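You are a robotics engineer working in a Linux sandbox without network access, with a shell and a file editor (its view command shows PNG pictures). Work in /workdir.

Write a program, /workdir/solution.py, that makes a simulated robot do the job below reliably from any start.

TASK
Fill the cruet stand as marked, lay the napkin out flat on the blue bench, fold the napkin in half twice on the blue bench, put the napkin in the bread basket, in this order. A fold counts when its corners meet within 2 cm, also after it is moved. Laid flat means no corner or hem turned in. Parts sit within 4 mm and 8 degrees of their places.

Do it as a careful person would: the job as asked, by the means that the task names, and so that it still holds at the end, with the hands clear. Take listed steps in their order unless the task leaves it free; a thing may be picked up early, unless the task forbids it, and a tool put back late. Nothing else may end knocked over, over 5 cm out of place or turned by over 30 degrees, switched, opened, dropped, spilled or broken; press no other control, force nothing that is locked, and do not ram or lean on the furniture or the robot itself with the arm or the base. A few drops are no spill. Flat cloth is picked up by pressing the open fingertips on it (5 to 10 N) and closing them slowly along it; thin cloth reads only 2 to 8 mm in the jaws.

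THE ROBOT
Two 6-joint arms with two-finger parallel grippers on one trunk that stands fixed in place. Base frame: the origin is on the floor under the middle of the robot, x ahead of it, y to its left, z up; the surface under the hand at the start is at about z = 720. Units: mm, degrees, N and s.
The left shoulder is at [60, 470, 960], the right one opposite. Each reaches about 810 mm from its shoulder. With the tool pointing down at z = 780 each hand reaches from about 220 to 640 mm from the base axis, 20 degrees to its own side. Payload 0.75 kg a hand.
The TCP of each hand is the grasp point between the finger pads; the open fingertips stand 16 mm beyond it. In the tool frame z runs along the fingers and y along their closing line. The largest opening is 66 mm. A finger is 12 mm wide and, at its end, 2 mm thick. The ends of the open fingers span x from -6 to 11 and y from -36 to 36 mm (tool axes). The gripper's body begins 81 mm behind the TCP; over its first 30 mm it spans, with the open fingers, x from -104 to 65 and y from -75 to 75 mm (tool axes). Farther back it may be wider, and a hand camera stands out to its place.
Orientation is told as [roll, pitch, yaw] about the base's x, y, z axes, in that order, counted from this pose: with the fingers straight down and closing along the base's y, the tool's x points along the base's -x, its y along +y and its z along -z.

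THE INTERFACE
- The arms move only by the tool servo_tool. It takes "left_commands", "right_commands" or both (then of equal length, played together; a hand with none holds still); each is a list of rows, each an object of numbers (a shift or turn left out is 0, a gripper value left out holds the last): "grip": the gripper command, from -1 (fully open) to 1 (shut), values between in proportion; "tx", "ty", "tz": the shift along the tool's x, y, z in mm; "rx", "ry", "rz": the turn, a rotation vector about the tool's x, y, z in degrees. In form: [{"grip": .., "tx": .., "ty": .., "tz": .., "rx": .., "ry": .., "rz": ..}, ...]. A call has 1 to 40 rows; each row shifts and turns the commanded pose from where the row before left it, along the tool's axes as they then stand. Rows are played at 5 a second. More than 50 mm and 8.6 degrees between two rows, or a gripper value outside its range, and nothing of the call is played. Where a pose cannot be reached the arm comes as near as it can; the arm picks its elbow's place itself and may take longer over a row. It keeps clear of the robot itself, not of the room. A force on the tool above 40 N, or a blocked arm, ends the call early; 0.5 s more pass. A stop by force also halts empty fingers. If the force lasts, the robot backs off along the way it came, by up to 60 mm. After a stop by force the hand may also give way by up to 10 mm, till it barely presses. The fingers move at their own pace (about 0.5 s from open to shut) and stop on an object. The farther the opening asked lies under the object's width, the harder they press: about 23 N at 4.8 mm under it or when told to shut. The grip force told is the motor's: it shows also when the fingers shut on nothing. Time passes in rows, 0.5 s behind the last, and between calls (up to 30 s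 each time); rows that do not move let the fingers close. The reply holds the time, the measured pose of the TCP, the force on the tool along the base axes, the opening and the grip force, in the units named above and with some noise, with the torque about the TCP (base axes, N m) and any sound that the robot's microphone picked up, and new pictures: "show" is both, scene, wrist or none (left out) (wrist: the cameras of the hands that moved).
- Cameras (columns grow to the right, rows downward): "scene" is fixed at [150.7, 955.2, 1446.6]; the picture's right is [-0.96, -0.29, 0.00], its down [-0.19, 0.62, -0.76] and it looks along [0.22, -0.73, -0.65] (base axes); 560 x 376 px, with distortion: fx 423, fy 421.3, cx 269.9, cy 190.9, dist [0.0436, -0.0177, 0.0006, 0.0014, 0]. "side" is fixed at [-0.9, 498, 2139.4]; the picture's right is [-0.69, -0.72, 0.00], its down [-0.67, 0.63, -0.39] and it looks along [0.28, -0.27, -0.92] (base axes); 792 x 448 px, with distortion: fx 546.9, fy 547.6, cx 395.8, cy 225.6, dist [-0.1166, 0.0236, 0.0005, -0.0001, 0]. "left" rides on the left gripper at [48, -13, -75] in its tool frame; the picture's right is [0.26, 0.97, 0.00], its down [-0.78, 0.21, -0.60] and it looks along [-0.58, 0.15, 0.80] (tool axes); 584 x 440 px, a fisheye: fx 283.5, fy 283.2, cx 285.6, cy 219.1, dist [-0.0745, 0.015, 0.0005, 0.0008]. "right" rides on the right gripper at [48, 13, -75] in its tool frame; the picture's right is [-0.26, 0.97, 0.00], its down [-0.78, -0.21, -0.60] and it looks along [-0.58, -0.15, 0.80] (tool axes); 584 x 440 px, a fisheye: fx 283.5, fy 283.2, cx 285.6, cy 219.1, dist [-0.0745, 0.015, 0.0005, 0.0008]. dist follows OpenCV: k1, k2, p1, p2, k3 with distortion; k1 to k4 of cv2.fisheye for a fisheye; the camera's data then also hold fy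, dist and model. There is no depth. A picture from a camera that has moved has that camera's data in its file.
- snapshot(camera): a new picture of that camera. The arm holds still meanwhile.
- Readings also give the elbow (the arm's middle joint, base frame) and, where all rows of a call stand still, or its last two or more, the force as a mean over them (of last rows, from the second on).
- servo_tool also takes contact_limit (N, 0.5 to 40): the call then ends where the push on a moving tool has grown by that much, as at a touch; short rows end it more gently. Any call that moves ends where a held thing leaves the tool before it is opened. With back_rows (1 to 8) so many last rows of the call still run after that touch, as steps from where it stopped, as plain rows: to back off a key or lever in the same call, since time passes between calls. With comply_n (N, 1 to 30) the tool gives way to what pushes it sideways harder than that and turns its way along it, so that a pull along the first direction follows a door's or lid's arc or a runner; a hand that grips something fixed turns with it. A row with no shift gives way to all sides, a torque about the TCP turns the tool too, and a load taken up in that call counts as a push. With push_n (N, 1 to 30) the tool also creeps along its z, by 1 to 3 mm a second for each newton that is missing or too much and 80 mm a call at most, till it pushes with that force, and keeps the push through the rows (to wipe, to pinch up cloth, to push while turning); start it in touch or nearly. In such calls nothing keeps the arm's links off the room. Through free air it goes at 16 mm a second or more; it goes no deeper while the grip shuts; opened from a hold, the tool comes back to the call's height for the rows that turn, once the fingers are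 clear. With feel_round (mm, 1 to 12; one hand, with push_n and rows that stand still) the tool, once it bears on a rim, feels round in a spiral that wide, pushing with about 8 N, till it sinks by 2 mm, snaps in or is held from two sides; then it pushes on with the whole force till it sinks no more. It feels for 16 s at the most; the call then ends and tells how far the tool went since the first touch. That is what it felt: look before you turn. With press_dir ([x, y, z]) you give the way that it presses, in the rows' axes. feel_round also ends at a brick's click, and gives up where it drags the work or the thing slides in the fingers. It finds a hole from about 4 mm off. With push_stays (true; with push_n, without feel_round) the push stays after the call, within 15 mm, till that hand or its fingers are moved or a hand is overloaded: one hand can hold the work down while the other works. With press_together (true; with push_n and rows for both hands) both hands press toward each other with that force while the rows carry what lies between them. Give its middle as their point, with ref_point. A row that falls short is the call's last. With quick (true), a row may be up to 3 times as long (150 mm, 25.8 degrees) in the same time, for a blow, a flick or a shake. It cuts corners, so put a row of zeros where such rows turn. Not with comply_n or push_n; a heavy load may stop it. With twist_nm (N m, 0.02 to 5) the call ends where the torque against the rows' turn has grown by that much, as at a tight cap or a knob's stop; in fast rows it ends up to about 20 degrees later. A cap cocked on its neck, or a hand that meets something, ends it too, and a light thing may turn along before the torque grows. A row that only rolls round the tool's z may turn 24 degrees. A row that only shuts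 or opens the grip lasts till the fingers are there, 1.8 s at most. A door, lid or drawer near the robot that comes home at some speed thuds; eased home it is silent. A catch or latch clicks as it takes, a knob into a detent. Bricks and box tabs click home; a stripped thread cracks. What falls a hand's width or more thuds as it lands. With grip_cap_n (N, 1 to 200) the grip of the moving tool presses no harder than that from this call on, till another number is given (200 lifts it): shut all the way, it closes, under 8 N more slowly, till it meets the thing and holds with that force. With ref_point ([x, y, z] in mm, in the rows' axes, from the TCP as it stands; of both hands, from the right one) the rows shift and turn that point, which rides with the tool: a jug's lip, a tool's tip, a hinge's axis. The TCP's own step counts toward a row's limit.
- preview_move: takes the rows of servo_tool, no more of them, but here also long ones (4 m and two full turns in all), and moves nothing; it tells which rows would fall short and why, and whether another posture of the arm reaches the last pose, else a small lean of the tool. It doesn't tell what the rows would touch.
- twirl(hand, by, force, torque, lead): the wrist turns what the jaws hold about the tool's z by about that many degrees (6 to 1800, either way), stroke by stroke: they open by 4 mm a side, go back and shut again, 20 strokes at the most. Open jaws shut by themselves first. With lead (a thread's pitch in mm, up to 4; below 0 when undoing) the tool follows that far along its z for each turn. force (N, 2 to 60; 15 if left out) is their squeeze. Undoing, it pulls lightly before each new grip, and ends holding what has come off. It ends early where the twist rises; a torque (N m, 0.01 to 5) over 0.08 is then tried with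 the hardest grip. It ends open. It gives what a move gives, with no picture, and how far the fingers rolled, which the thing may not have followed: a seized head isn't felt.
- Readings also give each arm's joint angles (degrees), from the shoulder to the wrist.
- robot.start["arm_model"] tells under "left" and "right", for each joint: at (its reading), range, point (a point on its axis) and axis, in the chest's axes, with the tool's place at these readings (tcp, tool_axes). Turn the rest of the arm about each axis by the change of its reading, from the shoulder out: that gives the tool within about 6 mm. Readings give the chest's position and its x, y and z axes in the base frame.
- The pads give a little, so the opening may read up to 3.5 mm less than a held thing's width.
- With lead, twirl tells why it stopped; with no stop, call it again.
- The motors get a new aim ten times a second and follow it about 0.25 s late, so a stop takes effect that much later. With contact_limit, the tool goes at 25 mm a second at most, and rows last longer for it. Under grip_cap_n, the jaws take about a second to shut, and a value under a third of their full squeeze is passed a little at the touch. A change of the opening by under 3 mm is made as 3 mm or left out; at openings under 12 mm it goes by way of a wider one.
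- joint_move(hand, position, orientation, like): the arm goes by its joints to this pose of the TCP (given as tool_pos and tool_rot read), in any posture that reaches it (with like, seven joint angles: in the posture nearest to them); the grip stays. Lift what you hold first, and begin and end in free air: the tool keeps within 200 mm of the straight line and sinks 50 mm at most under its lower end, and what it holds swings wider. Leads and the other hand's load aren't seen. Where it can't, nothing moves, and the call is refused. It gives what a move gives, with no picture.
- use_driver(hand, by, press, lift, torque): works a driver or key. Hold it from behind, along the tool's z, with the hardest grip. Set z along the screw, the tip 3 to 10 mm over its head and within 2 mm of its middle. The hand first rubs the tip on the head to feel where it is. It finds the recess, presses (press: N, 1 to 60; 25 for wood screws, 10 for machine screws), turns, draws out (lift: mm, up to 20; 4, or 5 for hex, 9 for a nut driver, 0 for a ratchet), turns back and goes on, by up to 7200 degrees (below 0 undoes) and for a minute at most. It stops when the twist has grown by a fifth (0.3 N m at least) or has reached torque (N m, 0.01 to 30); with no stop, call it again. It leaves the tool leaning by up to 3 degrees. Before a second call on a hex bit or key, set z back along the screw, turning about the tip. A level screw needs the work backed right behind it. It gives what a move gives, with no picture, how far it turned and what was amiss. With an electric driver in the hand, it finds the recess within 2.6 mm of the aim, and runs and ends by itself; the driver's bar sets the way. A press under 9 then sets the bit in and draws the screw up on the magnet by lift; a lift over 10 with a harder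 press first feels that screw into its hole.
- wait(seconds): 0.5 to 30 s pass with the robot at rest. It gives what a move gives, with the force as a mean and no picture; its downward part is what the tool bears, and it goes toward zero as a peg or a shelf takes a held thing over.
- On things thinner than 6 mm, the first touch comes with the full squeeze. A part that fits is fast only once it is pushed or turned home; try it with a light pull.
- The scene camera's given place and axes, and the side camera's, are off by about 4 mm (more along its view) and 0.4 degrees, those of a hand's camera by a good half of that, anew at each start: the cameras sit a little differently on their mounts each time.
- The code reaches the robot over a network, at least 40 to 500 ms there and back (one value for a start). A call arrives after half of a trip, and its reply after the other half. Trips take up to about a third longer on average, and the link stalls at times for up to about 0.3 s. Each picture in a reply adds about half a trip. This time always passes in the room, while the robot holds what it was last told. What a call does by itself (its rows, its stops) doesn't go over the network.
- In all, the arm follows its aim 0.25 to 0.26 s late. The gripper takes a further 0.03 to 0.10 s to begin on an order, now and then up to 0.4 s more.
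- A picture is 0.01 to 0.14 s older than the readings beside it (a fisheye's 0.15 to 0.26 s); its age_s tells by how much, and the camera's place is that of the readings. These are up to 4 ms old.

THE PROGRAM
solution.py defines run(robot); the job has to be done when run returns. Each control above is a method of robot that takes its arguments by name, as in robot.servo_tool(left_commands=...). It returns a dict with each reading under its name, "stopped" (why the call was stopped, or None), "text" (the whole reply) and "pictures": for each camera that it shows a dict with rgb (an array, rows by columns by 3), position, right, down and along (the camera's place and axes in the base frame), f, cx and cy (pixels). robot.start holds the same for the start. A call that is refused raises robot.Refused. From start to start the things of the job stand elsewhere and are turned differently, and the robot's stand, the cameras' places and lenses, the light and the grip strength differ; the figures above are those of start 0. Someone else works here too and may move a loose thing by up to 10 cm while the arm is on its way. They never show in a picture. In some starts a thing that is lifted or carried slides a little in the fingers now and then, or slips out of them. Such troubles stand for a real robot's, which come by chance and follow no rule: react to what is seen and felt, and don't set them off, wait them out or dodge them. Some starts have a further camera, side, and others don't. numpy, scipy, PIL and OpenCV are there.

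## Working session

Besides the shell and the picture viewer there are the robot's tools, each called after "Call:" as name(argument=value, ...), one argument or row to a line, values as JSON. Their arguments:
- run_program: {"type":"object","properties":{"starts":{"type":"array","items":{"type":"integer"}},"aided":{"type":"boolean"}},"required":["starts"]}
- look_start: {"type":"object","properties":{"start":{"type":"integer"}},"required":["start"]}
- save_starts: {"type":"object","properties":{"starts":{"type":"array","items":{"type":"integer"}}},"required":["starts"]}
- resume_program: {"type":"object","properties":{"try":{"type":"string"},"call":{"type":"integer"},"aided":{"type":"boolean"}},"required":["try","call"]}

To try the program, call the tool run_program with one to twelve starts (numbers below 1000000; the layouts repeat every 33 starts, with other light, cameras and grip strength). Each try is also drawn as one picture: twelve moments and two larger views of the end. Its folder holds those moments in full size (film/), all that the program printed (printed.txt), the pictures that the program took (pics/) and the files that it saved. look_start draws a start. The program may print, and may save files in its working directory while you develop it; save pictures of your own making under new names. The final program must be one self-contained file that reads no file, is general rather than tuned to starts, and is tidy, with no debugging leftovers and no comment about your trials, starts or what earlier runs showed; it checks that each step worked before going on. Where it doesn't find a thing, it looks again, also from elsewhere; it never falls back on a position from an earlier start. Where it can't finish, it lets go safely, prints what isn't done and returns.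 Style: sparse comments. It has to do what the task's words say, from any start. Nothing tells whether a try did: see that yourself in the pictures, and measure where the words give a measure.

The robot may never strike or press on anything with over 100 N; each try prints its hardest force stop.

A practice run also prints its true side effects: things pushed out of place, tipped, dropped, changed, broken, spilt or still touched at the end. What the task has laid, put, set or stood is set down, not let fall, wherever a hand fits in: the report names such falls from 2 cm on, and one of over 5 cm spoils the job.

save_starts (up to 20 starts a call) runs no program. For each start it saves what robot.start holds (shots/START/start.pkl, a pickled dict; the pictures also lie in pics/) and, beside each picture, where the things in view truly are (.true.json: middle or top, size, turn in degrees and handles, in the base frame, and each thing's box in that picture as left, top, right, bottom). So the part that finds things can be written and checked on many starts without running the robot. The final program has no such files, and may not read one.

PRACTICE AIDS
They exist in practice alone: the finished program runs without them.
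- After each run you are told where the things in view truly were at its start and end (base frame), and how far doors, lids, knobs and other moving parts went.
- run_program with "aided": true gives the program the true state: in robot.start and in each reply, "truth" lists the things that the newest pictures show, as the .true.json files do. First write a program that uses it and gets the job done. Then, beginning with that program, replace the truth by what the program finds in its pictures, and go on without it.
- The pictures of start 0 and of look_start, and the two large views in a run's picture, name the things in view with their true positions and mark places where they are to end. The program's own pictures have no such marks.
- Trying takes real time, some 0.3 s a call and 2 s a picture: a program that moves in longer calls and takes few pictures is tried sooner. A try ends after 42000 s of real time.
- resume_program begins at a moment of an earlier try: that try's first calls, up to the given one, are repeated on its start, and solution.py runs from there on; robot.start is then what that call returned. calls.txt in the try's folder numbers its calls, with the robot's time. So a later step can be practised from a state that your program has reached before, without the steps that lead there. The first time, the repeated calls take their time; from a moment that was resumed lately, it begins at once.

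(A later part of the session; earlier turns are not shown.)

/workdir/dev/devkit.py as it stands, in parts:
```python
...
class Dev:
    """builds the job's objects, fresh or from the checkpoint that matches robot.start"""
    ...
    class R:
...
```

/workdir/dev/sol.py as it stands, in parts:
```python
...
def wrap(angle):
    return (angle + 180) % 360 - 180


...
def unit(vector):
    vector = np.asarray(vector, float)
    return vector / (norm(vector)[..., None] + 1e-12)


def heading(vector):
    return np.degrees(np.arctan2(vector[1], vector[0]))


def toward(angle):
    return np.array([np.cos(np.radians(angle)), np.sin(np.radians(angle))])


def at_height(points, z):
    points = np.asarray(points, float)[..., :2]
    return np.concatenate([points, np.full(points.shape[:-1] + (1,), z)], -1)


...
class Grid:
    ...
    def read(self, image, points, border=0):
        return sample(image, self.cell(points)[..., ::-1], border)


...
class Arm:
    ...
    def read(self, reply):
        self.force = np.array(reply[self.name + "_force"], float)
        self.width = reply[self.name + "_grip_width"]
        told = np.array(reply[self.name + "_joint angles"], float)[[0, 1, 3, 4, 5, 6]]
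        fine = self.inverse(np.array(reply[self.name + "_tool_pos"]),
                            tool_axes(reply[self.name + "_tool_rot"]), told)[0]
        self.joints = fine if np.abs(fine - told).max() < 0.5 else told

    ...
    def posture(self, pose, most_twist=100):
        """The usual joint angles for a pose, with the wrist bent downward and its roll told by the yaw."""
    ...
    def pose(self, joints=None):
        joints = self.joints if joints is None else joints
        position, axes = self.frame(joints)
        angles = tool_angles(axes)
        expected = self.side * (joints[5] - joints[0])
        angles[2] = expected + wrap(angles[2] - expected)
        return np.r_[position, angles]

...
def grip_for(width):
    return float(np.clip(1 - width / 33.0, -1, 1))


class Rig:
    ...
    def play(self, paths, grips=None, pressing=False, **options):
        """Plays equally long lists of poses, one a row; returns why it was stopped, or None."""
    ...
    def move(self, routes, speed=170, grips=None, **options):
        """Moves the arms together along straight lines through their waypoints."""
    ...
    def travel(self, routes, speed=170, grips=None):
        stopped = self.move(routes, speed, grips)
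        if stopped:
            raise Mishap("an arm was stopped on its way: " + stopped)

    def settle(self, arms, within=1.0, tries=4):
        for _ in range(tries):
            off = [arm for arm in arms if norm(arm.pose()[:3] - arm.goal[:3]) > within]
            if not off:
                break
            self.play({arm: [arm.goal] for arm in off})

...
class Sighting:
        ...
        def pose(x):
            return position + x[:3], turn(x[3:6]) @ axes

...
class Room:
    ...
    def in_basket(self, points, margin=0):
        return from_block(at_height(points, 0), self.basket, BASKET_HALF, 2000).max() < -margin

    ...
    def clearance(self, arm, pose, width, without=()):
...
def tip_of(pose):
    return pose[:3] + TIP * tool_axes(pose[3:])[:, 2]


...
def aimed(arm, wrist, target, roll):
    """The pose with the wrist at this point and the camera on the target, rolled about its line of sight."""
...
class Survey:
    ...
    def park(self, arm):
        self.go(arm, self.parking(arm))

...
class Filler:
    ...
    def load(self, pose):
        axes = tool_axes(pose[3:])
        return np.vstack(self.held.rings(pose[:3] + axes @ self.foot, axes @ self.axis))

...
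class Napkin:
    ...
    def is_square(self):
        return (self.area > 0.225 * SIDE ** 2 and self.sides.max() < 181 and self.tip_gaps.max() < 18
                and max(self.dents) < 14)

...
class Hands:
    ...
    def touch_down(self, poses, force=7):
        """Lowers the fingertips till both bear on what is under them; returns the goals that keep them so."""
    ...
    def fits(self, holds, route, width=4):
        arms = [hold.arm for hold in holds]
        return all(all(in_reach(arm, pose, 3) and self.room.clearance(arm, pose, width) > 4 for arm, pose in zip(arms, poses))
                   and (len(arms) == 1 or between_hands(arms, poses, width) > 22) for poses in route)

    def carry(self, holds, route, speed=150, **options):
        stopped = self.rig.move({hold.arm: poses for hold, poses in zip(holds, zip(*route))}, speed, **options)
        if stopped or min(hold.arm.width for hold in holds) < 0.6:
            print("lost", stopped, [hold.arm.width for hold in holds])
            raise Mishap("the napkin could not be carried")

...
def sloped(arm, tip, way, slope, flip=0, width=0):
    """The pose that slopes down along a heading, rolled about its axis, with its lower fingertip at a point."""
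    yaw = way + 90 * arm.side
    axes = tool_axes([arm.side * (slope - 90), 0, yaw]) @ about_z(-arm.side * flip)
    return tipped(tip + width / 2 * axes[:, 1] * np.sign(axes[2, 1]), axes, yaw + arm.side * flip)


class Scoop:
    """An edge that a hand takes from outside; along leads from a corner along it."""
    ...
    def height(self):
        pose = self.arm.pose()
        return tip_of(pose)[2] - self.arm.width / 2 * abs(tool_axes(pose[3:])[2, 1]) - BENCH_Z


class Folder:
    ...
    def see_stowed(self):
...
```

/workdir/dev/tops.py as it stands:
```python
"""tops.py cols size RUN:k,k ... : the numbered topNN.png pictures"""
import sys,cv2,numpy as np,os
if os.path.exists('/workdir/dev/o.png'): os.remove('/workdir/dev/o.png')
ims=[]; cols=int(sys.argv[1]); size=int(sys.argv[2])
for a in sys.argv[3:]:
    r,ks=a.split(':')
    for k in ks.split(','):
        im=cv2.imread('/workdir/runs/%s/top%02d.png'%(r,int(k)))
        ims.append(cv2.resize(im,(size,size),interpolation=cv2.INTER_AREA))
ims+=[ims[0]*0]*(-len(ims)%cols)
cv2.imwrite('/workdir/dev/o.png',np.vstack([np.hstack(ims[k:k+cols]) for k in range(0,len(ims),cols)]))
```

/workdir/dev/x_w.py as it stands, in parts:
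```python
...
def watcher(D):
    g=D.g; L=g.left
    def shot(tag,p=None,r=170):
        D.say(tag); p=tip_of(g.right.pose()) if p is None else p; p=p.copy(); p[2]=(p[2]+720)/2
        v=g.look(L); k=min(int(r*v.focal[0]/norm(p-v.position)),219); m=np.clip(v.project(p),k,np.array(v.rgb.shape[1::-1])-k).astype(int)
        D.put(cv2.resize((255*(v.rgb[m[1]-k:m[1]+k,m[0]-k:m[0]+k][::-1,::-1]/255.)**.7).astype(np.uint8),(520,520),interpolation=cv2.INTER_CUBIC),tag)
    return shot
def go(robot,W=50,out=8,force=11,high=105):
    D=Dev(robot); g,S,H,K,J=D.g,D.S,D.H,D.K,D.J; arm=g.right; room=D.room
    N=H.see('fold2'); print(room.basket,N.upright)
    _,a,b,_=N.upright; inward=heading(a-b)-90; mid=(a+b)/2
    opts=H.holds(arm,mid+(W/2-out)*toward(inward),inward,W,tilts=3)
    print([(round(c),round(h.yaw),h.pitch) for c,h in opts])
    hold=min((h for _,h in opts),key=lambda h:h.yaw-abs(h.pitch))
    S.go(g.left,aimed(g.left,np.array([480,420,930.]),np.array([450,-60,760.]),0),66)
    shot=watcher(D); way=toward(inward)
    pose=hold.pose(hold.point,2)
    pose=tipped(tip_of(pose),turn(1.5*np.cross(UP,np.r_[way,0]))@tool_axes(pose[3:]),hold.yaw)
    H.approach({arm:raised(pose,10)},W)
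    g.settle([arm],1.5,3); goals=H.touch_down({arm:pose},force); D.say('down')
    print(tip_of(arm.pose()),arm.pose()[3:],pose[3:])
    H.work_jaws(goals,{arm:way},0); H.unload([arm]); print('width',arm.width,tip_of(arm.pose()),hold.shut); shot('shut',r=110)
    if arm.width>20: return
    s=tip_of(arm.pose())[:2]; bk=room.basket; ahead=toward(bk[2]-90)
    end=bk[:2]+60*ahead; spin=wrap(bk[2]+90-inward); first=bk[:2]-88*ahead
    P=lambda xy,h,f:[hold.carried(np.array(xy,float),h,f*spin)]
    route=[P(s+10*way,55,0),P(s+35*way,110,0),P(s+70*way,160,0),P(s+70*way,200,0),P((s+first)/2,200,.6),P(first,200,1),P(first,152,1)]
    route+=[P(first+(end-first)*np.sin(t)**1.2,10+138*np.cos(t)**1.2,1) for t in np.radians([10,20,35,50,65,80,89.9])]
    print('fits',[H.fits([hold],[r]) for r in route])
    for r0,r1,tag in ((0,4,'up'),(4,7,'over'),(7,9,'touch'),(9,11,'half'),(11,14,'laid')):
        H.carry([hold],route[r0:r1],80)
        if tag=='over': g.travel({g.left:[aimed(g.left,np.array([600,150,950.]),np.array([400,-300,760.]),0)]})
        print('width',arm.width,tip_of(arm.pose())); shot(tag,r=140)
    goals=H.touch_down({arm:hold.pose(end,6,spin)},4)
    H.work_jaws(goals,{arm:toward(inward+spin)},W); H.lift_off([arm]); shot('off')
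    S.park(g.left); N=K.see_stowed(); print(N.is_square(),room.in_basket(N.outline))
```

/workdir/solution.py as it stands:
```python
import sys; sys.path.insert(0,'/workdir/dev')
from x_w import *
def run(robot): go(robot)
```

View /workdir/dev/o.png

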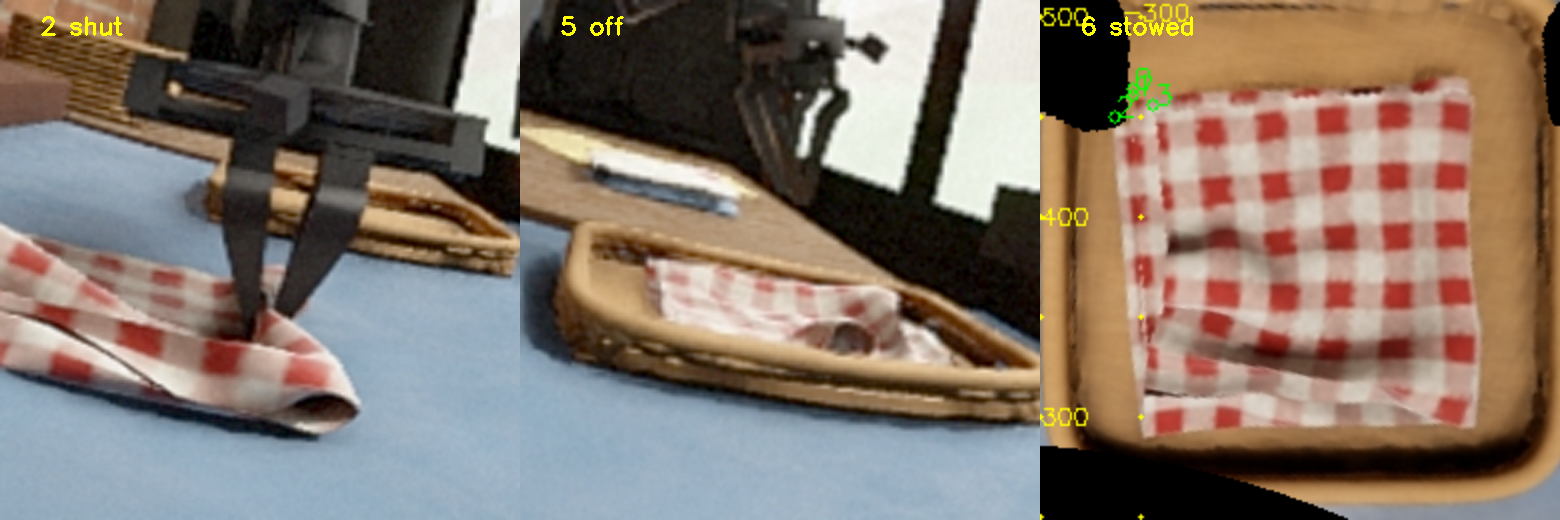

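Call:
resume_program(
  try="102_start31",
  call=529,
  aided=true,
)

```text
start 31: the program ran to its end; ended at 1016 s after 54 calls; force stops 0; side effects: cs basket was pushed out of place; picture: runs/111_start31/film.png
truly, at the start (base frame, mm): cruet stand middle [310.0, 374.0, 798.0], turned -89.0 degrees; oil flask middle [409.0, 557.0, 783.0], turned 15.0 degrees; vinegar flask middle [569.0, 307.0, 783.0], turned 162.0 degrees; salt shaker middle [537.0, 422.0, 752.0], turned -39.0 degrees; pepper shaker middle [459.0, 442.0, 752.0], turned 22.0 degrees; toothpick pot middle [347.0, 222.0, 753.0], turned 168.0 degrees; napkin middle [341.0, 54.0, 742.0], its own corners [[297.0, 46.0, 728.0], [354.0, -44.0, 722.0], [322.0, 43.0, 776.0], [311.0, 186.0, 721.0]], 19% lying open; blue bench top [440.0, 60.0, 720.0], turned -90.0 degrees; bread basket top [355.0, -260.0, 726.0], turned -90.0 degrees; bread basket middle [355.0, -260.0, 735.0], turned -90.0 degrees
truly, at the end (base frame, mm): cruet stand middle [309.0, 375.0, 798.0], turned -89.0 degrees; oil flask middle [334.0, 419.0, 791.0], turned -30.0 degrees; vinegar flask middle [337.0, 332.0, 791.0], turned -126.0 degrees; salt shaker middle [270.0, 430.0, 760.0], turned -83.0 degrees; pepper shaker middle [273.0, 319.0, 760.0], turned 42.0 degrees; toothpick pot middle [271.0, 375.0, 761.0], turned -117.0 degrees; napkin middle [384.0, -381.0, 732.0], its own corners [[453.0, -291.0, 727.0], [453.0, -299.0, 727.0], [468.0, -309.0, 729.0], [448.0, -301.0, 730.0]], 25% lying open; blue bench top [440.0, 60.0, 720.0], turned -90.0 degrees; bread basket top [389.0, -378.0, 726.0], turned -90.0 degrees; bread basket middle [389.0, -378.0, 735.0], turned -90.0 degrees
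 929 pic0 fold2 [[590, -65, 2], [592, -61, 2], [589, -53, 2], [590, -55, 6]] 0.25 top 29 gaps [4, 11, 8, 10, 7, 4]
   seen 0.243 [165. 155. 163. 171.]  [7. 4. 5. 4.] [5. 5.] [19, 18, 17, 14] 
[ 385.2 -373.5    0. ] [[578.4  86.8]
 [415.3  87.8]
 [424.5 -83.2]
 [588.3 -67.5]]
[(13, 93, -12), (17, 93, -18), (21, 93, -24), (22, -87, 12), (26, -87, 18), (31, -87, 24)]
 950 down [[591, -64, 2], [593, -61, 2], [589, -53, 2], [591, -54, 5]] 0.25 top 29 gaps [3, 11, 8, 10, 7, 3]
[438.3   3.6 722. ] [ -1.4  23.9 -87.5] [ -1.6  24.  -87.6]
width 2.9 [457.3   6.7 724. ] [461.8   4.6]
 956 shut [[598, -57, 1], [599, -54, 1], [595, -46, 2], [594, -48, 6]] 0.22 top 31 gaps [3, 11, 8, 10, 9, 4]
fits [True, True, True, True, True, True, True, True, True, True, True, True, True, True]
width 2.9 [529.6  11.5 923.7]
 963 up [[544, -36, 51], [536, -39, 54], [533, -47, 47], [559, -32, 67]] 0.08 top 225 gaps [9, 16, 11, 22, 27, 36]
OFF left 974.6 [ 526.3  -15.8  866.3    0.   -65.2 -114. ] [-5.4 30.   4.5  2.7 -0.1  0.4] -26 left hand out of reach, approached as far as the arm can: row 8 (row 8: joint 2 at its end (1 is at the shoulder); short by 22.0 mm and 5.0 degrees) / left joints allow a turn about the tool's z of: [70.0, -270.0]
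width 2.9 [ 384.4 -286.   872.6]
 974 over [[450, -278, 7], [456, -277, 8], [462, -287, 7], [442, -258, 19]] 0.08 top 175 gaps [6, 14, 11, 24, 26, 37]
width 2.9 [ 385.3 -325.9  859.4]
 979 touch [[453, -280, 7], [456, -291, 7], [466, -303, 7], [449, -287, 10]] 0.1 top 162 gaps [11, 26, 15, 8, 8, 23]
width 2.9 [ 385.8 -393.4  813.5]
 984 half [[461, -291, 8], [459, -300, 8], [472, -306, 8], [457, -301, 10]] 0.17 top 115 gaps [9, 18, 14, 10, 2, 15]
width 2.9 [ 384.3 -435.   733.8]
 989 laid [[459, -291, 8], [459, -300, 8], [473, -306, 9], [454, -301, 10]] 0.24 top 36 gaps [9, 20, 15, 11, 5, 19]
1000 off [[461, -293, 7], [461, -301, 7], [476, -311, 9], [456, -303, 10]] 0.25 top 36 gaps [7, 23, 18, 11, 6, 21]
1012 pic8 stowed [[461, -293, 7], [461, -301, 7], [476, -311, 9], [456, -303, 10]] 0.25 top 36 gaps [7, 23, 18, 11, 6, 21]
   seen 0.248 [162. 176. 163. 157.]  [ 2.  2. 14.  4.] [12.  6.] [16, 12, 32, 17] 
True True
```

```bash
cd /workdir/dev; python3 tops.py 3 440 111_start31:2,3,4,5,6,8
```

```text
(no output)
```

View /workdir/dev/o.png

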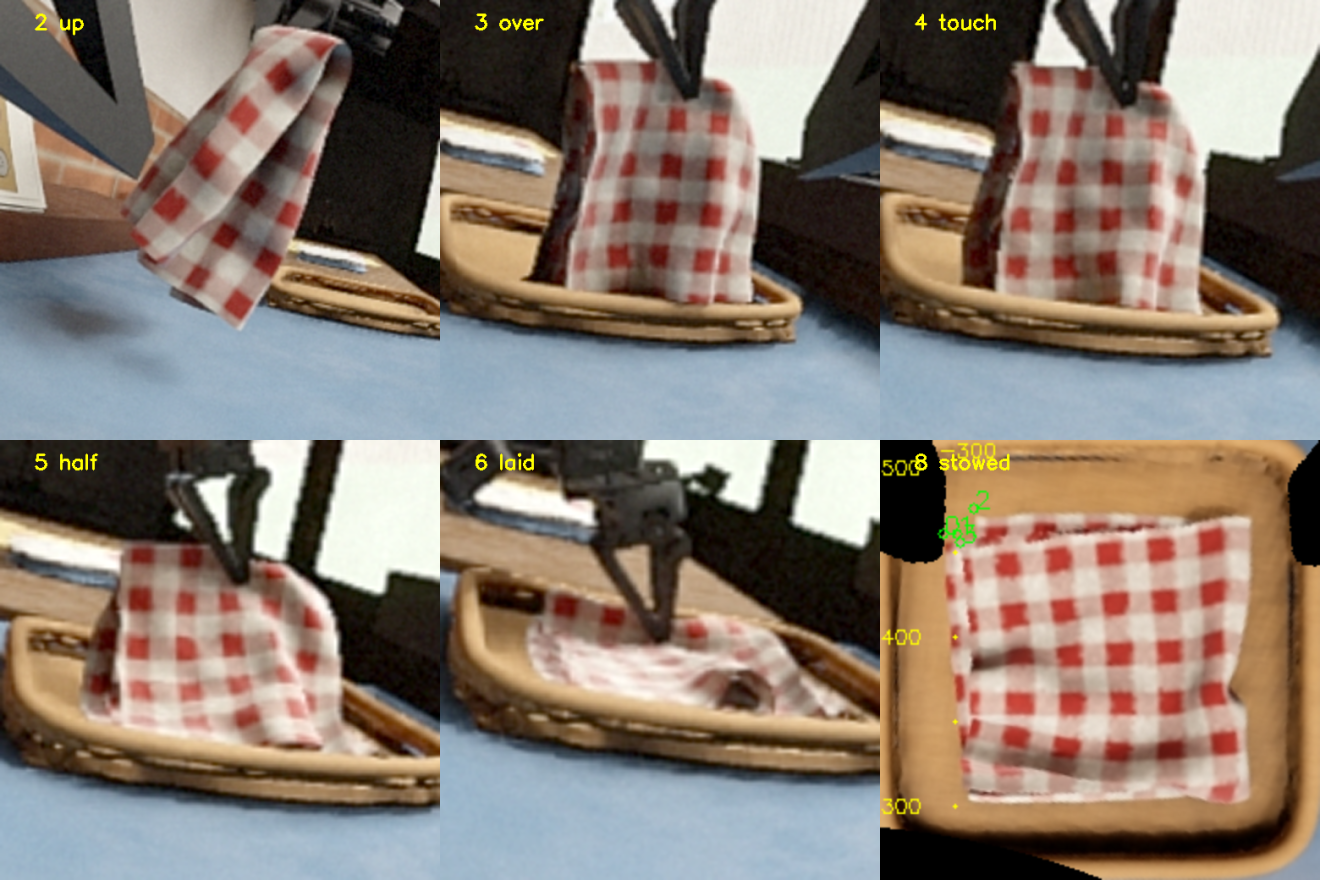

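```bash
cd /workdir/dev; python3 - <<'E'
s=open('/workdir/dev/x_w.py').read()
a=s.index("    route=[P(s+10*way,55"); b=s.index("    goals=H.touch_down({arm:hold.pose(end")
s=s[:a]+'''    rim=bk[:2]-125*ahead; end=bk[:2]+55*ahead
    route=[P(s,30,0),P(s+[-20,-8],50,.2),P(s+[-50,-35],55,.5),P([bk[0]+5,s[1]-90],55,.8),P([bk[0],s[1]-150],60,1),P(rim-35*ahead,68,1),P(rim+15*ahead,68,1),P(rim+60*ahead,40,1),P(rim+110*ahead,32,1),P(rim+160*ahead,25,1),P(end,10,1)]
    print('fits',[H.fits([hold],[r]) for r in route])
    for r0,r1,tag in ((0,6,'over'),(6,8,'rim'),(8,9,'half'),(9,10,'drop'),(10,11,'laid')):
        H.carry([hold],route[r0:r1],70)
        if tag=='over': g.travel({g.left:[aimed(g.left,np.array([560,180,950.]),np.array([400,-280,760.]),0)]})
        print('width',arm.width,tip_of(arm.pose())); shot(tag,r=140)
'''+s[b:]
s=s.replace("toward(inward+spin)},W)","toward(inward+spin)},40)")
open('/workdir/dev/x_w.py','w').write(s)
E
```

```text
(no output)
```

Call:
resume_program(
  try="102_start31",
  call=529,
  aided=true,
)

```text
start 31: the program ran to its end; ended at 1012 s after 54 calls; force stops 0; side effects: cs basket was pushed out of place; picture: runs/112_start31/film.png
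truly, at the start (base frame, mm): cruet stand middle [310.0, 374.0, 798.0], turned -89.0 degrees; oil flask middle [409.0, 557.0, 783.0], turned 15.0 degrees; vinegar flask middle [569.0, 307.0, 783.0], turned 162.0 degrees; salt shaker middle [537.0, 422.0, 752.0], turned -39.0 degrees; pepper shaker middle [459.0, 442.0, 752.0], turned 22.0 degrees; toothpick pot middle [347.0, 222.0, 753.0], turned 168.0 degrees; napkin middle [341.0, 54.0, 742.0], its own corners [[297.0, 46.0, 728.0], [354.0, -44.0, 722.0], [322.0, 43.0, 776.0], [311.0, 186.0, 721.0]], 19% lying open; blue bench top [440.0, 60.0, 720.0], turned -90.0 degrees; bread basket top [355.0, -260.0, 726.0], turned -90.0 degrees; bread basket middle [355.0, -260.0, 735.0], turned -90.0 degrees
truly, at the end (base frame, mm): cruet stand middle [309.0, 375.0, 798.0], turned -89.0 degrees; oil flask middle [334.0, 419.0, 791.0], turned -30.0 degrees; vinegar flask middle [337.0, 332.0, 791.0], turned -126.0 degrees; salt shaker middle [270.0, 430.0, 760.0], turned -83.0 degrees; pepper shaker middle [273.0, 319.0, 760.0], turned 42.0 degrees; toothpick pot middle [271.0, 375.0, 761.0], turned -117.0 degrees; napkin middle [386.0, -365.0, 731.0], its own corners [[467.0, -289.0, 730.0], [465.0, -290.0, 728.0], [460.0, -279.0, 734.0], [458.0, -298.0, 731.0]], 25% lying open; blue bench top [440.0, 60.0, 720.0], turned -90.0 degrees; bread basket top [387.0, -369.0, 726.0], turned -89.0 degrees; bread basket middle [387.0, -369.0, 735.0], turned -89.0 degrees
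 929 pic0 fold2 [[590, -65, 2], [592, -61, 2], [589, -53, 2], [590, -55, 6]] 0.25 top 29 gaps [4, 11, 8, 10, 7, 4]
   seen 0.243 [164. 155. 163. 171.]  [7. 3. 5. 4.] [5. 5.] [19, 17, 17, 14] 
[ 385.2 -373.5    0. ] [[578.5  86.9]
 [415.3  88.1]
 [424.4 -83.2]
 [588.1 -67.4]]
[(13, 93, -12), (17, 93, -18), (21, 93, -24), (22, -87, 12), (26, -87, 18), (31, -87, 24)]
 950 down [[589, -65, 2], [592, -61, 2], [589, -53, 2], [589, -55, 5]] 0.25 top 29 gaps [5, 12, 8, 10, 6, 3]
[437.6   5.6 722.2] [ -1.4  24.2 -87.6] [ -1.6  24.  -87.6]
width 3.2 [457.1   9.5 724.1] [461.8   4.7]
 956 shut [[594, -64, 1], [596, -60, 1], [592, -53, 2], [591, -56, 5]] 0.22 top 36 gaps [4, 11, 7, 9, 6, 4]
fits [True, True, True, True, True, True, True, True, True, True, True]
width 2.9 [ 387.7 -212.7  791.8]
 967 over [[476, -110, 1], [474, -109, 1], [465, -102, 2], [468, -112, 5]] 0.17 top 101 gaps [2, 13, 11, 9, 7, 10]
width 2.9 [ 384.7 -306.4  763.6]
 972 rim [[470, -180, 1], [467, -179, 1], [459, -171, 2], [461, -185, 7]] 0.2 top 75 gaps [3, 14, 11, 11, 10, 14]
width 2.9 [ 385.8 -357.7  753.8]
 977 half [[479, -231, 31], [476, -230, 29], [469, -224, 15], [469, -239, 37]] 0.21 top 66 gaps [3, 20, 16, 14, 13, 26]
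width 2.9 [ 387.1 -411.   749. ]
 982 drop [[474, -279, 10], [472, -280, 8], [467, -269, 15], [465, -287, 11]] 0.22 top 61 gaps [3, 13, 13, 12, 10, 18]
width 2.9 [ 384.5 -427.   732.9]
 986 laid [[475, -291, 10], [473, -292, 8], [468, -282, 15], [465, -299, 11]] 0.23 top 45 gaps [2, 12, 13, 12, 11, 17]
 997 off [[475, -291, 10], [473, -292, 8], [468, -281, 14], [466, -300, 11]] 0.25 top 33 gaps [2, 12, 13, 12, 11, 19]
1008 pic8 stowed [[475, -291, 10], [473, -292, 8], [468, -281, 14], [466, -300, 11]] 0.25 top 33 gaps [2, 12, 13, 12, 11, 19]
   seen 0.247 [156. 174. 163. 166.]  [ 0.  2. 10.  6.] [10.  3.] [14, 13, 13, 13] 
True True
```

```bash
cd /workdir/dev; python3 tops.py 3 440 112_start31:2,3,4,5,7,8
```

```text
(no output)
```

View /workdir/dev/o.png

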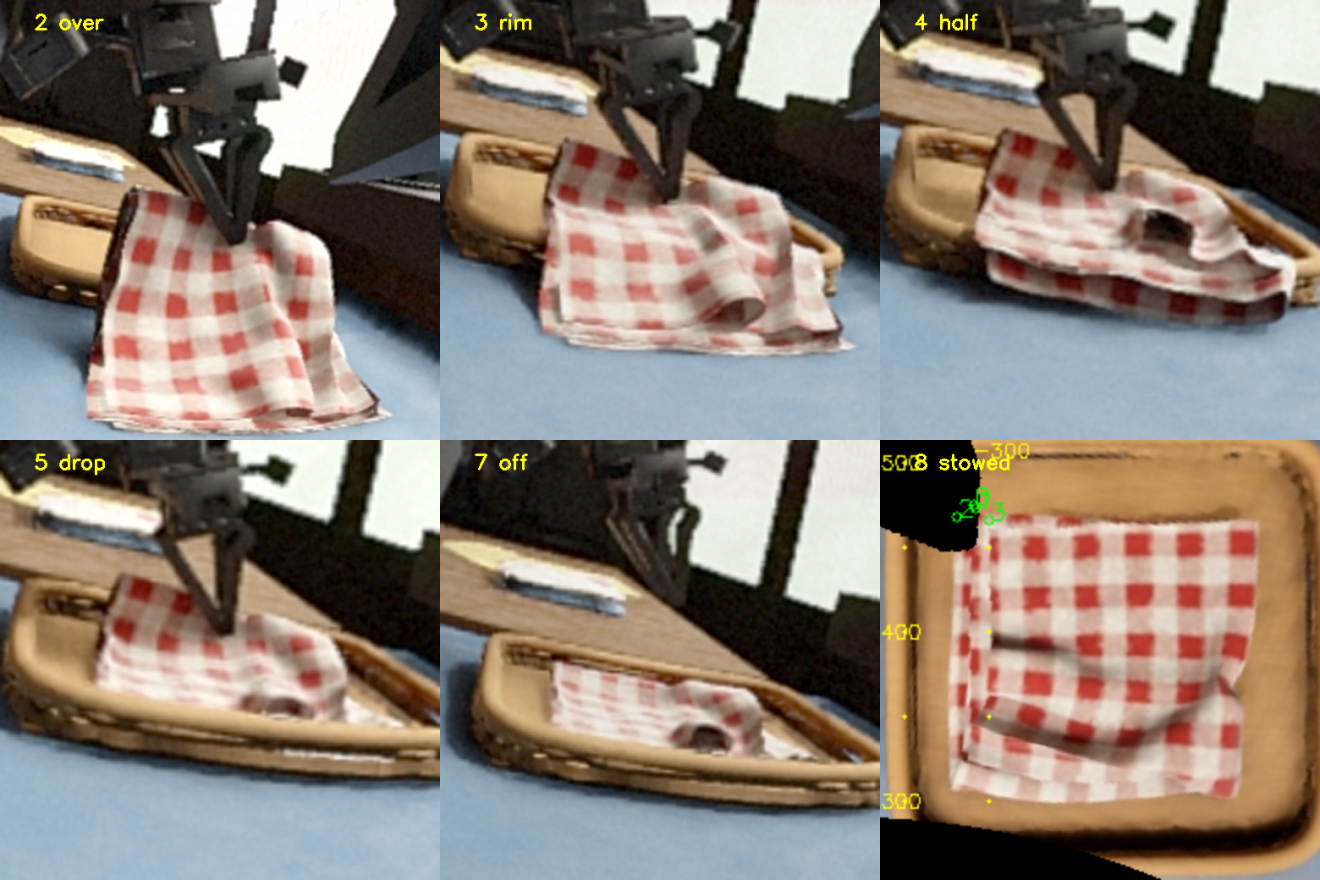

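```bash
cd /workdir/dev; python3 - <<'E'
s=open('/workdir/dev/x_w.py').read()
s=s.replace("mid=(a+b)/2","mid=b+48*unit(a-b)")
a=s.index("    rim=bk[:2]-125*ahead"); b=s.index("    print('fits'")
s=s[:a]+'''    c=bk[:2]+30*toward(bk[2]); rim=c-125*ahead; end=c+55*ahead
    route=[P(s+[5,0],45,0),P(s+[0,-8],80,.3),P(s+[-20,-35],100,.7),P([c[0]+5,s[1]-80],100,1),P([c[0],s[1]-130],100,1),P(rim-35*ahead,105,1),P(rim+25*ahead,105,1),P(rim+70*ahead,80,1),P(rim+110*ahead,50,1),P(rim+160*ahead,25,1),P(end,10,1)]
'''+s[b:]
s=s.replace("if tag=='over': g.travel","if tag=='over': shot('over0'); g.travel")
open('/workdir/dev/x_w.py','w').write(s)
E
```

```text
(no output)
```

Call:
resume_program(
  try="102_start31",
  call=529,
  aided=true,
)

```text
start 31: the program ran to its end; ended at 1019 s after 60 calls; force stops 0; side effects: cs basket was pushed out of place; picture: runs/113_start31/film.png
truly, at the start (base frame, mm): cruet stand middle [310.0, 374.0, 798.0], turned -89.0 degrees; oil flask middle [409.0, 557.0, 783.0], turned 15.0 degrees; vinegar flask middle [569.0, 307.0, 783.0], turned 162.0 degrees; salt shaker middle [537.0, 422.0, 752.0], turned -39.0 degrees; pepper shaker middle [459.0, 442.0, 752.0], turned 22.0 degrees; toothpick pot middle [347.0, 222.0, 753.0], turned 168.0 degrees; napkin middle [341.0, 54.0, 742.0], its own corners [[297.0, 46.0, 728.0], [354.0, -44.0, 722.0], [322.0, 43.0, 776.0], [311.0, 186.0, 721.0]], 19% lying open; blue bench top [440.0, 60.0, 720.0], turned -90.0 degrees; bread basket top [355.0, -260.0, 726.0], turned -90.0 degrees; bread basket middle [355.0, -260.0, 735.0], turned -90.0 degrees
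truly, at the end (base frame, mm): cruet stand middle [309.0, 375.0, 798.0], turned -89.0 degrees; oil flask middle [334.0, 419.0, 791.0], turned -30.0 degrees; vinegar flask middle [337.0, 332.0, 791.0], turned -126.0 degrees; salt shaker middle [270.0, 430.0, 760.0], turned -83.0 degrees; pepper shaker middle [273.0, 319.0, 760.0], turned 42.0 degrees; toothpick pot middle [271.0, 375.0, 761.0], turned -117.0 degrees; napkin middle [387.0, -361.0, 731.0], its own corners [[477.0, -299.0, 728.0], [474.0, -300.0, 727.0], [475.0, -286.0, 734.0], [470.0, -308.0, 732.0]], 25% lying open; blue bench top [440.0, 60.0, 720.0], turned -90.0 degrees; bread basket top [387.0, -369.0, 726.0], turned -89.0 degrees; bread basket middle [387.0, -369.0, 735.0], turned -89.0 degrees
 929 pic0 fold2 [[590, -65, 2], [592, -61, 2], [589, -53, 2], [590, -55, 6]] 0.25 top 29 gaps [4, 11, 8, 10, 7, 4]
   seen 0.243 [164. 155. 163. 171.]  [7. 3. 4. 4.] [6. 4.] [18, 18, 17, 14] 
[ 385.2 -373.5    0. ] [[578.5  86.7]
 [415.3  87.9]
 [424.7 -83.1]
 [587.9 -67.6]]
[(4, 93, 0), (9, 93, -6), (13, 93, -12), (14, -87, 0), (18, -87, 6), (22, -87, 12)]
 950 down [[591, -63, 2], [594, -59, 2], [590, -52, 2], [591, -53, 5]] 0.24 top 29 gaps [4, 10, 7, 10, 6, 3]
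[440.4 -34.3 722. ] [ -1.6  11.8 -87.3] [ -1.5  12.  -87.2]
width 2.9 [460.9 -29.4 725.5] [464.  -32.9]
 956 shut [[598, -58, 1], [598, -54, 1], [596, -47, 2], [592, -52, 5]] 0.22 top 39 gaps [4, 11, 7, 8, 7, 7]
fits [True, True, True, True, True, True, True, True, True, True, True]
 965 over0 [[493, -165, 3], [490, -164, 2], [489, -149, 2], [483, -168, 9]] 0.14 top 142 gaps [3, 16, 15, 12, 10, 21]
width 2.9 [ 416.9 -211.   829.1]
 970 over [[492, -167, 3], [489, -165, 2], [489, -151, 2], [483, -169, 9]] 0.14 top 142 gaps [3, 16, 13, 10, 10, 20]
width 2.9 [ 414.  -318.6  802.8]
 976 rim [[485, -220, 10], [481, -220, 9], [483, -212, 2], [474, -223, 18]] 0.19 top 115 gaps [4, 11, 10, 13, 11, 21]
width 2.9 [ 415.2 -361.2  771.9]
 980 half [[494, -254, 33], [490, -253, 33], [492, -238, 37], [484, -261, 35]] 0.21 top 83 gaps [4, 16, 15, 12, 10, 24]
width 2.9 [ 415.  -408.5  747.3]
 985 drop [[492, -292, 8], [489, -292, 7], [491, -279, 15], [483, -300, 11]] 0.22 top 60 gaps [3, 14, 15, 12, 10, 22]
width 2.9 [ 413.7 -427.3  731.6]
 989 laid [[486, -304, 8], [483, -304, 7], [484, -290, 15], [477, -311, 11]] 0.24 top 44 gaps [3, 15, 16, 11, 10, 22]
1003 off [[485, -301, 8], [482, -302, 7], [483, -288, 14], [478, -310, 12]] 0.25 top 34 gaps [3, 14, 15, 12, 10, 22]
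1015 pic9 stowed [[485, -301, 8], [482, -302, 7], [483, -288, 14], [478, -310, 12]] 0.25 top 34 gaps [3, 14, 15, 12, 10, 22]
   seen 0.243 [157. 167. 153. 174.]  [3. 0. 4. 6.] [13.  7.] [13, 10, 13, 12] 
True True
```

```bash
cd /workdir/dev; python3 tops.py 3 440 113_start31:3,4,5,6,8,9
```

```text
(no output)
```

View /workdir/dev/o.png

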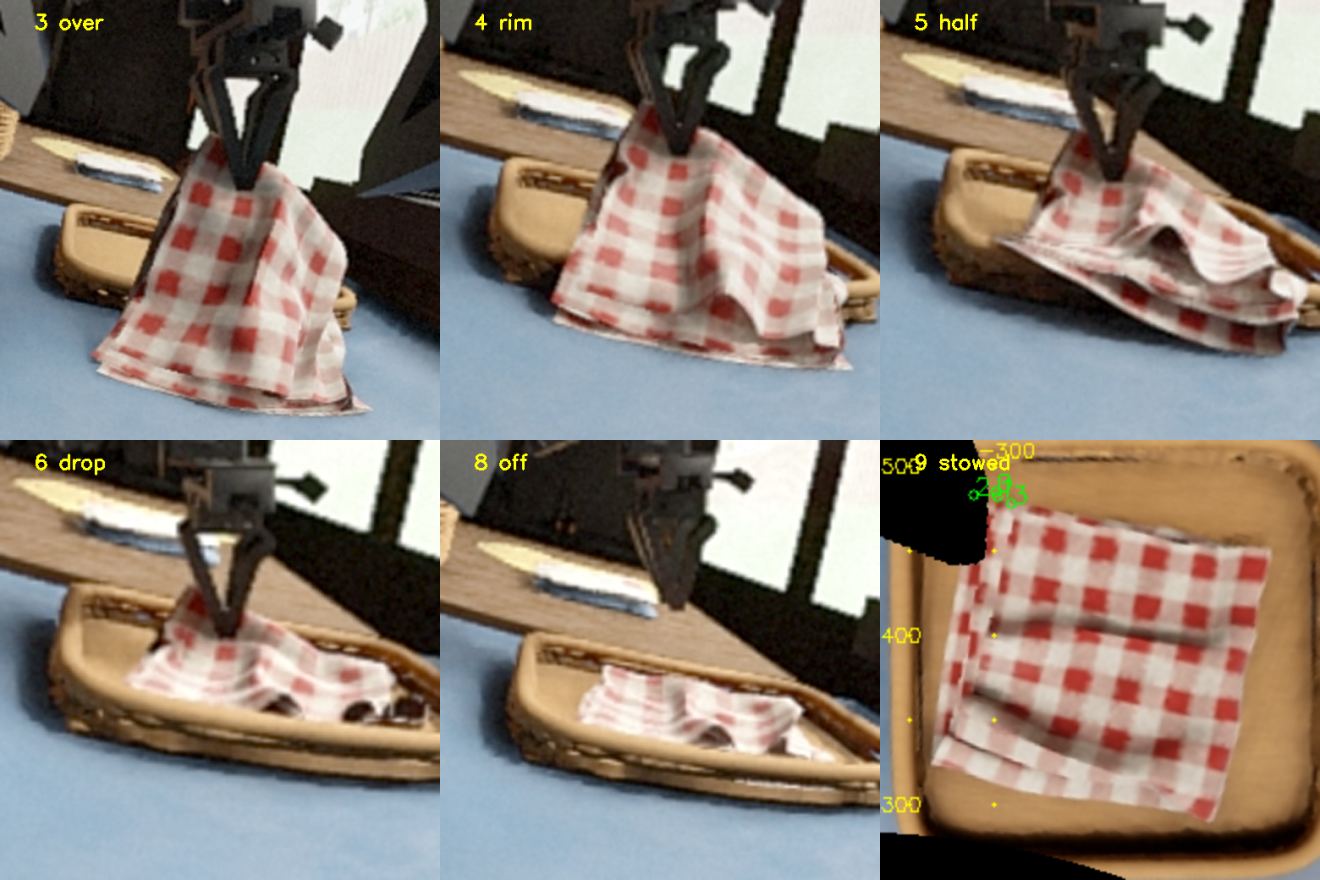

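```bash
cd /workdir/dev; cat > x_s.py <<'E'
from x_w import *
def go(robot,slope=42,deep=22,high=95):
    D=Dev(robot); g,S,H,K,J=D.g,D.S,D.H,D.K,D.J; arm=g.right; room=D.room
    N=H.see('fold2')
    _,a,b,_=N.upright; inward=heading(a-b)-90; mid=(a+b)/2; way=toward(inward)
    S.go(g.left,aimed(g.left,np.array([440,420,900.]),np.array([440,-60,760.]),0),66)
    shot=watcher(D)
    Q=lambda inside,h,w=GAPE:sloped(arm,at_height(mid+inside*way,720+h),inward,slope,0,w)
    print([(round(arm.posture(p)[1]),round(room.clearance(arm,p,40))) for p in (Q(-14,150),Q(-14,0),Q(deep,0),Q(deep,14,0))])
    g.travel({arm:[Q(-14,200),Q(-14,20),Q(-14,5)]},150,{arm:grip_for(GAPE)}); g.settle([arm],1.5,3)
    g.move({arm:[Q(-14,-4)]},20,pressing=True); f=Scoop(arm,a,b-a,N.middle).height(); print('floor',f)
    for i,h in ((-14,3),(-12,1),(-6,.5),(0,.5),(6,.5),(12,.5),(18,1),(deep,3)): g.move({arm:[Q(i,f+h)]},40,pressing=True)
    shot('under',r=90)
    g.move({arm:[Q(deep+2,12)]},40)
    ws=np.r_[np.linspace(GAPE,0,8)[1:],0]; g.play({arm:[Q(deep+2,12,w) for w in ws]},{arm:[grip_for(w) for w in ws]}); print('width',arm.width); shot('shut',r=90)
    if arm.width<.6: return
    s=tip_of(arm.pose())[:2]; bk=room.basket; ahead=toward(bk[2]-90); spin=wrap(bk[2]+90-inward)
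    rim=bk[:2]-125*ahead; end=bk[:2]+68*ahead
    P=lambda xy,h,f,sl,w=0:sloped(arm,at_height(np.array(xy,float),720+h),inward+f*spin,sl,0,w)
    route=[P(s+[5,0],45,0,45),P(s+[-10,-8],75,.25,50),P(s+[-35,-35],high,.55,55),P([bk[0]+5,s[1]-90],high,.85,55),P([bk[0],s[1]-150],high,1,55),P(rim-35*ahead,high,1,55),P(rim+25*ahead,high+10,1,55),P(rim+70*ahead,high-5,1,55),P(rim+110*ahead,65,1,55),P(rim+160*ahead,40,1,58),P(end,22,1,62)]
    print([(round(arm.posture(p)[1]),round(room.clearance(arm,p,4))) for p in route])
    for r0,r1,tag in ((0,6,'over'),(6,8,'rim'),(8,9,'half'),(9,11,'laid')):
        g.travel({arm:route[r0:r1]},70)
        if tag=='over': g.travel({g.left:[aimed(g.left,np.array([560,180,950.]),np.array([400,-280,760.]),0)]})
        print('width',arm.width,tip_of(arm.pose())); shot(tag,r=140)
    g.play({arm:[P(end,22,1,62,w) for w in (6,12,18,18)]},{arm:[grip_for(w) for w in (6,12,18,18)]})
    g.travel({arm:[P(end+14*ahead,28,1,72,18),P(end+24*ahead,45,1,72,18),P(end+24*ahead,100,1,72,18)]},50); shot('off')
    S.park(g.left); N=K.see_stowed(); print(N.is_square(),room.in_basket(N.outline))
E
sed -i 's/x_w/x_s/' ../solution.py
```

```text
(no output)
```

Call:
resume_program(
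  try="102_start31",
  call=529,
  aided=true,
)

```text
start 31: the program crashed; ended at 947 s after 12 calls; force stops 0; side effects: cs basket was pushed out of place; picture: runs/114_start31/film.png
truly, at the start (base frame, mm): cruet stand middle [310.0, 374.0, 798.0], turned -89.0 degrees; oil flask middle [409.0, 557.0, 783.0], turned 15.0 degrees; vinegar flask middle [569.0, 307.0, 783.0], turned 162.0 degrees; salt shaker middle [537.0, 422.0, 752.0], turned -39.0 degrees; pepper shaker middle [459.0, 442.0, 752.0], turned 22.0 degrees; toothpick pot middle [347.0, 222.0, 753.0], turned 168.0 degrees; napkin middle [341.0, 54.0, 742.0], its own corners [[297.0, 46.0, 728.0], [354.0, -44.0, 722.0], [322.0, 43.0, 776.0], [311.0, 186.0, 721.0]], 19% lying open; blue bench top [440.0, 60.0, 720.0], turned -90.0 degrees; bread basket top [355.0, -260.0, 726.0], turned -90.0 degrees; bread basket middle [355.0, -260.0, 735.0], turned -90.0 degrees
truly, at the end (base frame, mm): cruet stand middle [309.0, 375.0, 798.0], turned -89.0 degrees; oil flask middle [334.0, 419.0, 791.0], turned -30.0 degrees; vinegar flask middle [337.0, 332.0, 791.0], turned -126.0 degrees; salt shaker middle [270.0, 430.0, 760.0], turned -83.0 degrees; pepper shaker middle [273.0, 319.0, 760.0], turned 42.0 degrees; toothpick pot middle [271.0, 375.0, 761.0], turned -117.0 degrees; napkin middle [497.0, 10.0, 725.0], its own corners [[582.0, -63.0, 722.0], [584.0, -59.0, 722.0], [582.0, -51.0, 722.0], [583.0, -53.0, 726.0]], 25% lying open; blue bench top [440.0, 60.0, 720.0], turned -90.0 degrees; bread basket top [387.0, -369.0, 726.0], turned -89.0 degrees; leaflet middle [816.0, 113.0, 903.0], turned -91.0 degrees; bread basket middle [387.0, -369.0, 735.0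], turned -89.0 degrees
 929 pic0 fold2 [[590, -65, 2], [592, -61, 2], [589, -53, 2], [590, -55, 6]] 0.25 top 29 gaps [4, 11, 8, 10, 7, 4]
   seen 0.243 [165. 155. 163. 171.]  [7. 4. 5. 4.] [5. 5.] [19, 18, 17, 14] 
[(-10, 121), (-29, 18), (-23, 18), (-25, 17)]
STOP right 946.5 out of reach [-2.1 -8.3 -0.4] [  0.6   1.2 186.6]
Traceback (most recent call last):
  File "solution.py", line 3, in run
    def run(robot): go(robot)
                    ~~^^^^^^^
  File "/workdir/dev/x_s.py", line 10, in go
    g.travel({arm:[Q(-14,200),Q(-14,20),Q(-14,5)]},150,{arm:grip_for(GAPE)}); g.settle([arm],1.5,3)
    ~~~~~~~~^^^^^^^^^^^^^^^^^^^^^^^^^^^^^^^^^^^^^^^^^^^^^^^^^^^^^^^^^^^^^^^^
  File "/workdir/dev/sol.py", line 373, in travel
    raise Mishap("an arm was stopped on its way: " + stopped)
sol.Mishap: an arm was stopped on its way: out of reach
```

```bash
cd /workdir/dev; python3 tops.py 3 440 114_start31:1,2,3,4,6,8
```

```text
[ WARN:0@0.007] global loadsave.cpp:275 findDecoder imread_('/workdir/runs/114_start31/top01.png'): can't open/read file: check file path/integrity
Traceback (most recent call last):
  File "/workdir/dev/tops.py", line 9, in <module>
    ims.append(cv2.resize(im,(size,size),interpolation=cv2.INTER_AREA))
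               ~~~~~~~~~~^^^^^^^^^^^^^^^^^^^^^^^^^^^^^^^^^^^^^^^^^^^^^
cv2.error: OpenCV(4.12.0) /io/opencv/modules/imgproc/src/resize.cpp:4208: error: (-215:Assertion failed) !ssize.empty() in function 'resize'
```

View /workdir/dev/o.png

```text
The path /workdir/dev/o.png does not exist. Please provide a valid path.
```

```bash
cd /workdir/dev; cat > z2.py <<'E'
from devkit import *
d=pickle.load(open(sorted(glob.glob('/workdir/runs/113_start31/ck_*fold2*'))[0],'rb')); L,R=d['arms']; room=d['room']
for x,y in ((425,0),(425,-80),(480,-80)):
  for way in (0,20,40):
    print(x,y,way,[(sl,R.posture(p:=sloped(R,np.array([x,y,721.]),way,sl,0,40))[0][2:].round().astype(int).tolist()) for sl in (42,50,58,66)])
E
python3 z2.py
```

```text
425 0 0 [(42, [71, -67, 48, 201]), (50, [68, -54, 47, 188]), (58, [63, -41, 48, 175]), (66, [57, -28, 53, 164])]
425 0 20 [(42, [85, -86, 29, 205]), (50, [80, -62, 28, 180]), (58, [74, -40, 33, 158]), (66, [65, -24, 41, 142])]
425 0 40 [(42, [92, -124, 14, 225]), (50, [86, -62, 11, 162]), (58, [79, -25, 21, 125]), (66, [69, -13, 34, 113])]
425 -80 0 [(42, [94, -81, 41, 217]), (50, [91, -67, 37, 202]), (58, [88, -50, 36, 184]), (66, [83, -34, 39, 167])]
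425 -80 20 [(42, [104, -111, 27, 229]), (50, [100, -86, 21, 202]), (58, [95, -53, 21, 168]), (66, [88, -28, 28, 143])]
425 -80 40 [(42, [109, -161, 19, 258]), (50, [104, -132, 7, 228]), (58, [98, -30, 9, 126]), (66, [90, -11, 22, 107])]
480 -80 0 [(42, [85, -79, 38, 208]), (50, [82, -62, 36, 191]), (58, [77, -44, 37, 173]), (66, [71, -29, 43, 157])]
480 -80 20 [(42, [96, -108, 22, 220]), (50, [91, -74, 19, 185]), (58, [84, -40, 23, 151]), (66, [76, -22, 33, 132])]
480 -80 40 [(42, [100, -169, 13, 262]), (50, [94, -74, 2, 166]), (58, [87, -10, 14, 102]), (66, [78, -6, 28, 98])]
```

```bash
cd /workdir/dev; cat >> z2.py <<'E'
print()
for fl in (0,-180):
  for x,y,z,way in ((425,0,721,0),(425,0,721,12),(390,-200,820,90),(390,-330,800,90),(390,-440,740,90)):
    print(fl,x,y,way,[(sl,R.posture(p:=sloped(R,np.array([x,y,z*1.]),way,sl,fl,0))[0][2:].round().astype(int).tolist()) for sl in (42,50,55,62,70)])
E
python3 z2.py | tail -10
```

```text
0 425 0 0 [(42, [72, -68, 48, 204]), (50, [70, -56, 46, 192]), (55, [68, -47, 46, 184]), (62, [64, -36, 48, 173]), (70, [58, -24, 53, 161])]
0 425 0 12 [(42, [82, -80, 37, 207]), (50, [79, -62, 35, 189]), (55, [76, -51, 35, 177]), (62, [71, -36, 39, 162]), (70, [64, -22, 47, 149])]
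0 390 -200 90 [(42, [121, 72, 46, -39]), (50, [119, 60, 41, -26]), (55, [118, 51, 40, -16]), (62, [115, 38, 39, -2]), (70, [111, 23, 41, 14])]
0 390 -330 90 [(42, [125, 61, 55, -51]), (50, [125, 54, 49, -42]), (55, [125, 49, 46, -35]), (62, [125, 40, 43, -24]), (70, [123, 28, 40, -10])]
0 390 -440 90 [(42, [118, 50, 59, -62]), (50, [121, 47, 52, -57]), (55, [122, 45, 48, -52]), (62, [124, 40, 42, -45]), (70, [125, 31, 37, -34])]
-180 425 0 0 [(42, [72, -68, 48, 24]), (50, [70, -56, 46, 12]), (55, [68, -47, 46, 4]), (62, [64, -36, 48, -7]), (70, [58, -24, 53, -19])]
-180 425 0 12 [(42, [82, -80, 37, 27]), (50, [79, -62, 35, 9]), (55, [76, -51, 35, -3]), (62, [71, -36, 39, -18]), (70, [64, -22, 47, -31])]
-180 390 -200 90 [(42, [121, 72, 46, -219]), (50, [119, 60, 41, -206]), (55, [118, 51, 40, -196]), (62, [115, 38, 39, -182]), (70, [111, 23, 41, -166])]
-180 390 -330 90 [(42, [125, 61, 55, -231]), (50, [125, 54, 49, -222]), (55, [125, 49, 46, -215]), (62, [125, 40, 43, -204]), (70, [123, 28, 40, -190])]
-180 390 -440 90 [(42, [118, 50, 59, -242]), (50, [121, 47, 52, -237]), (55, [122, 45, 48, -232]), (62, [124, 40, 42, -225]), (70, [125, 31, 37, -214])]
```

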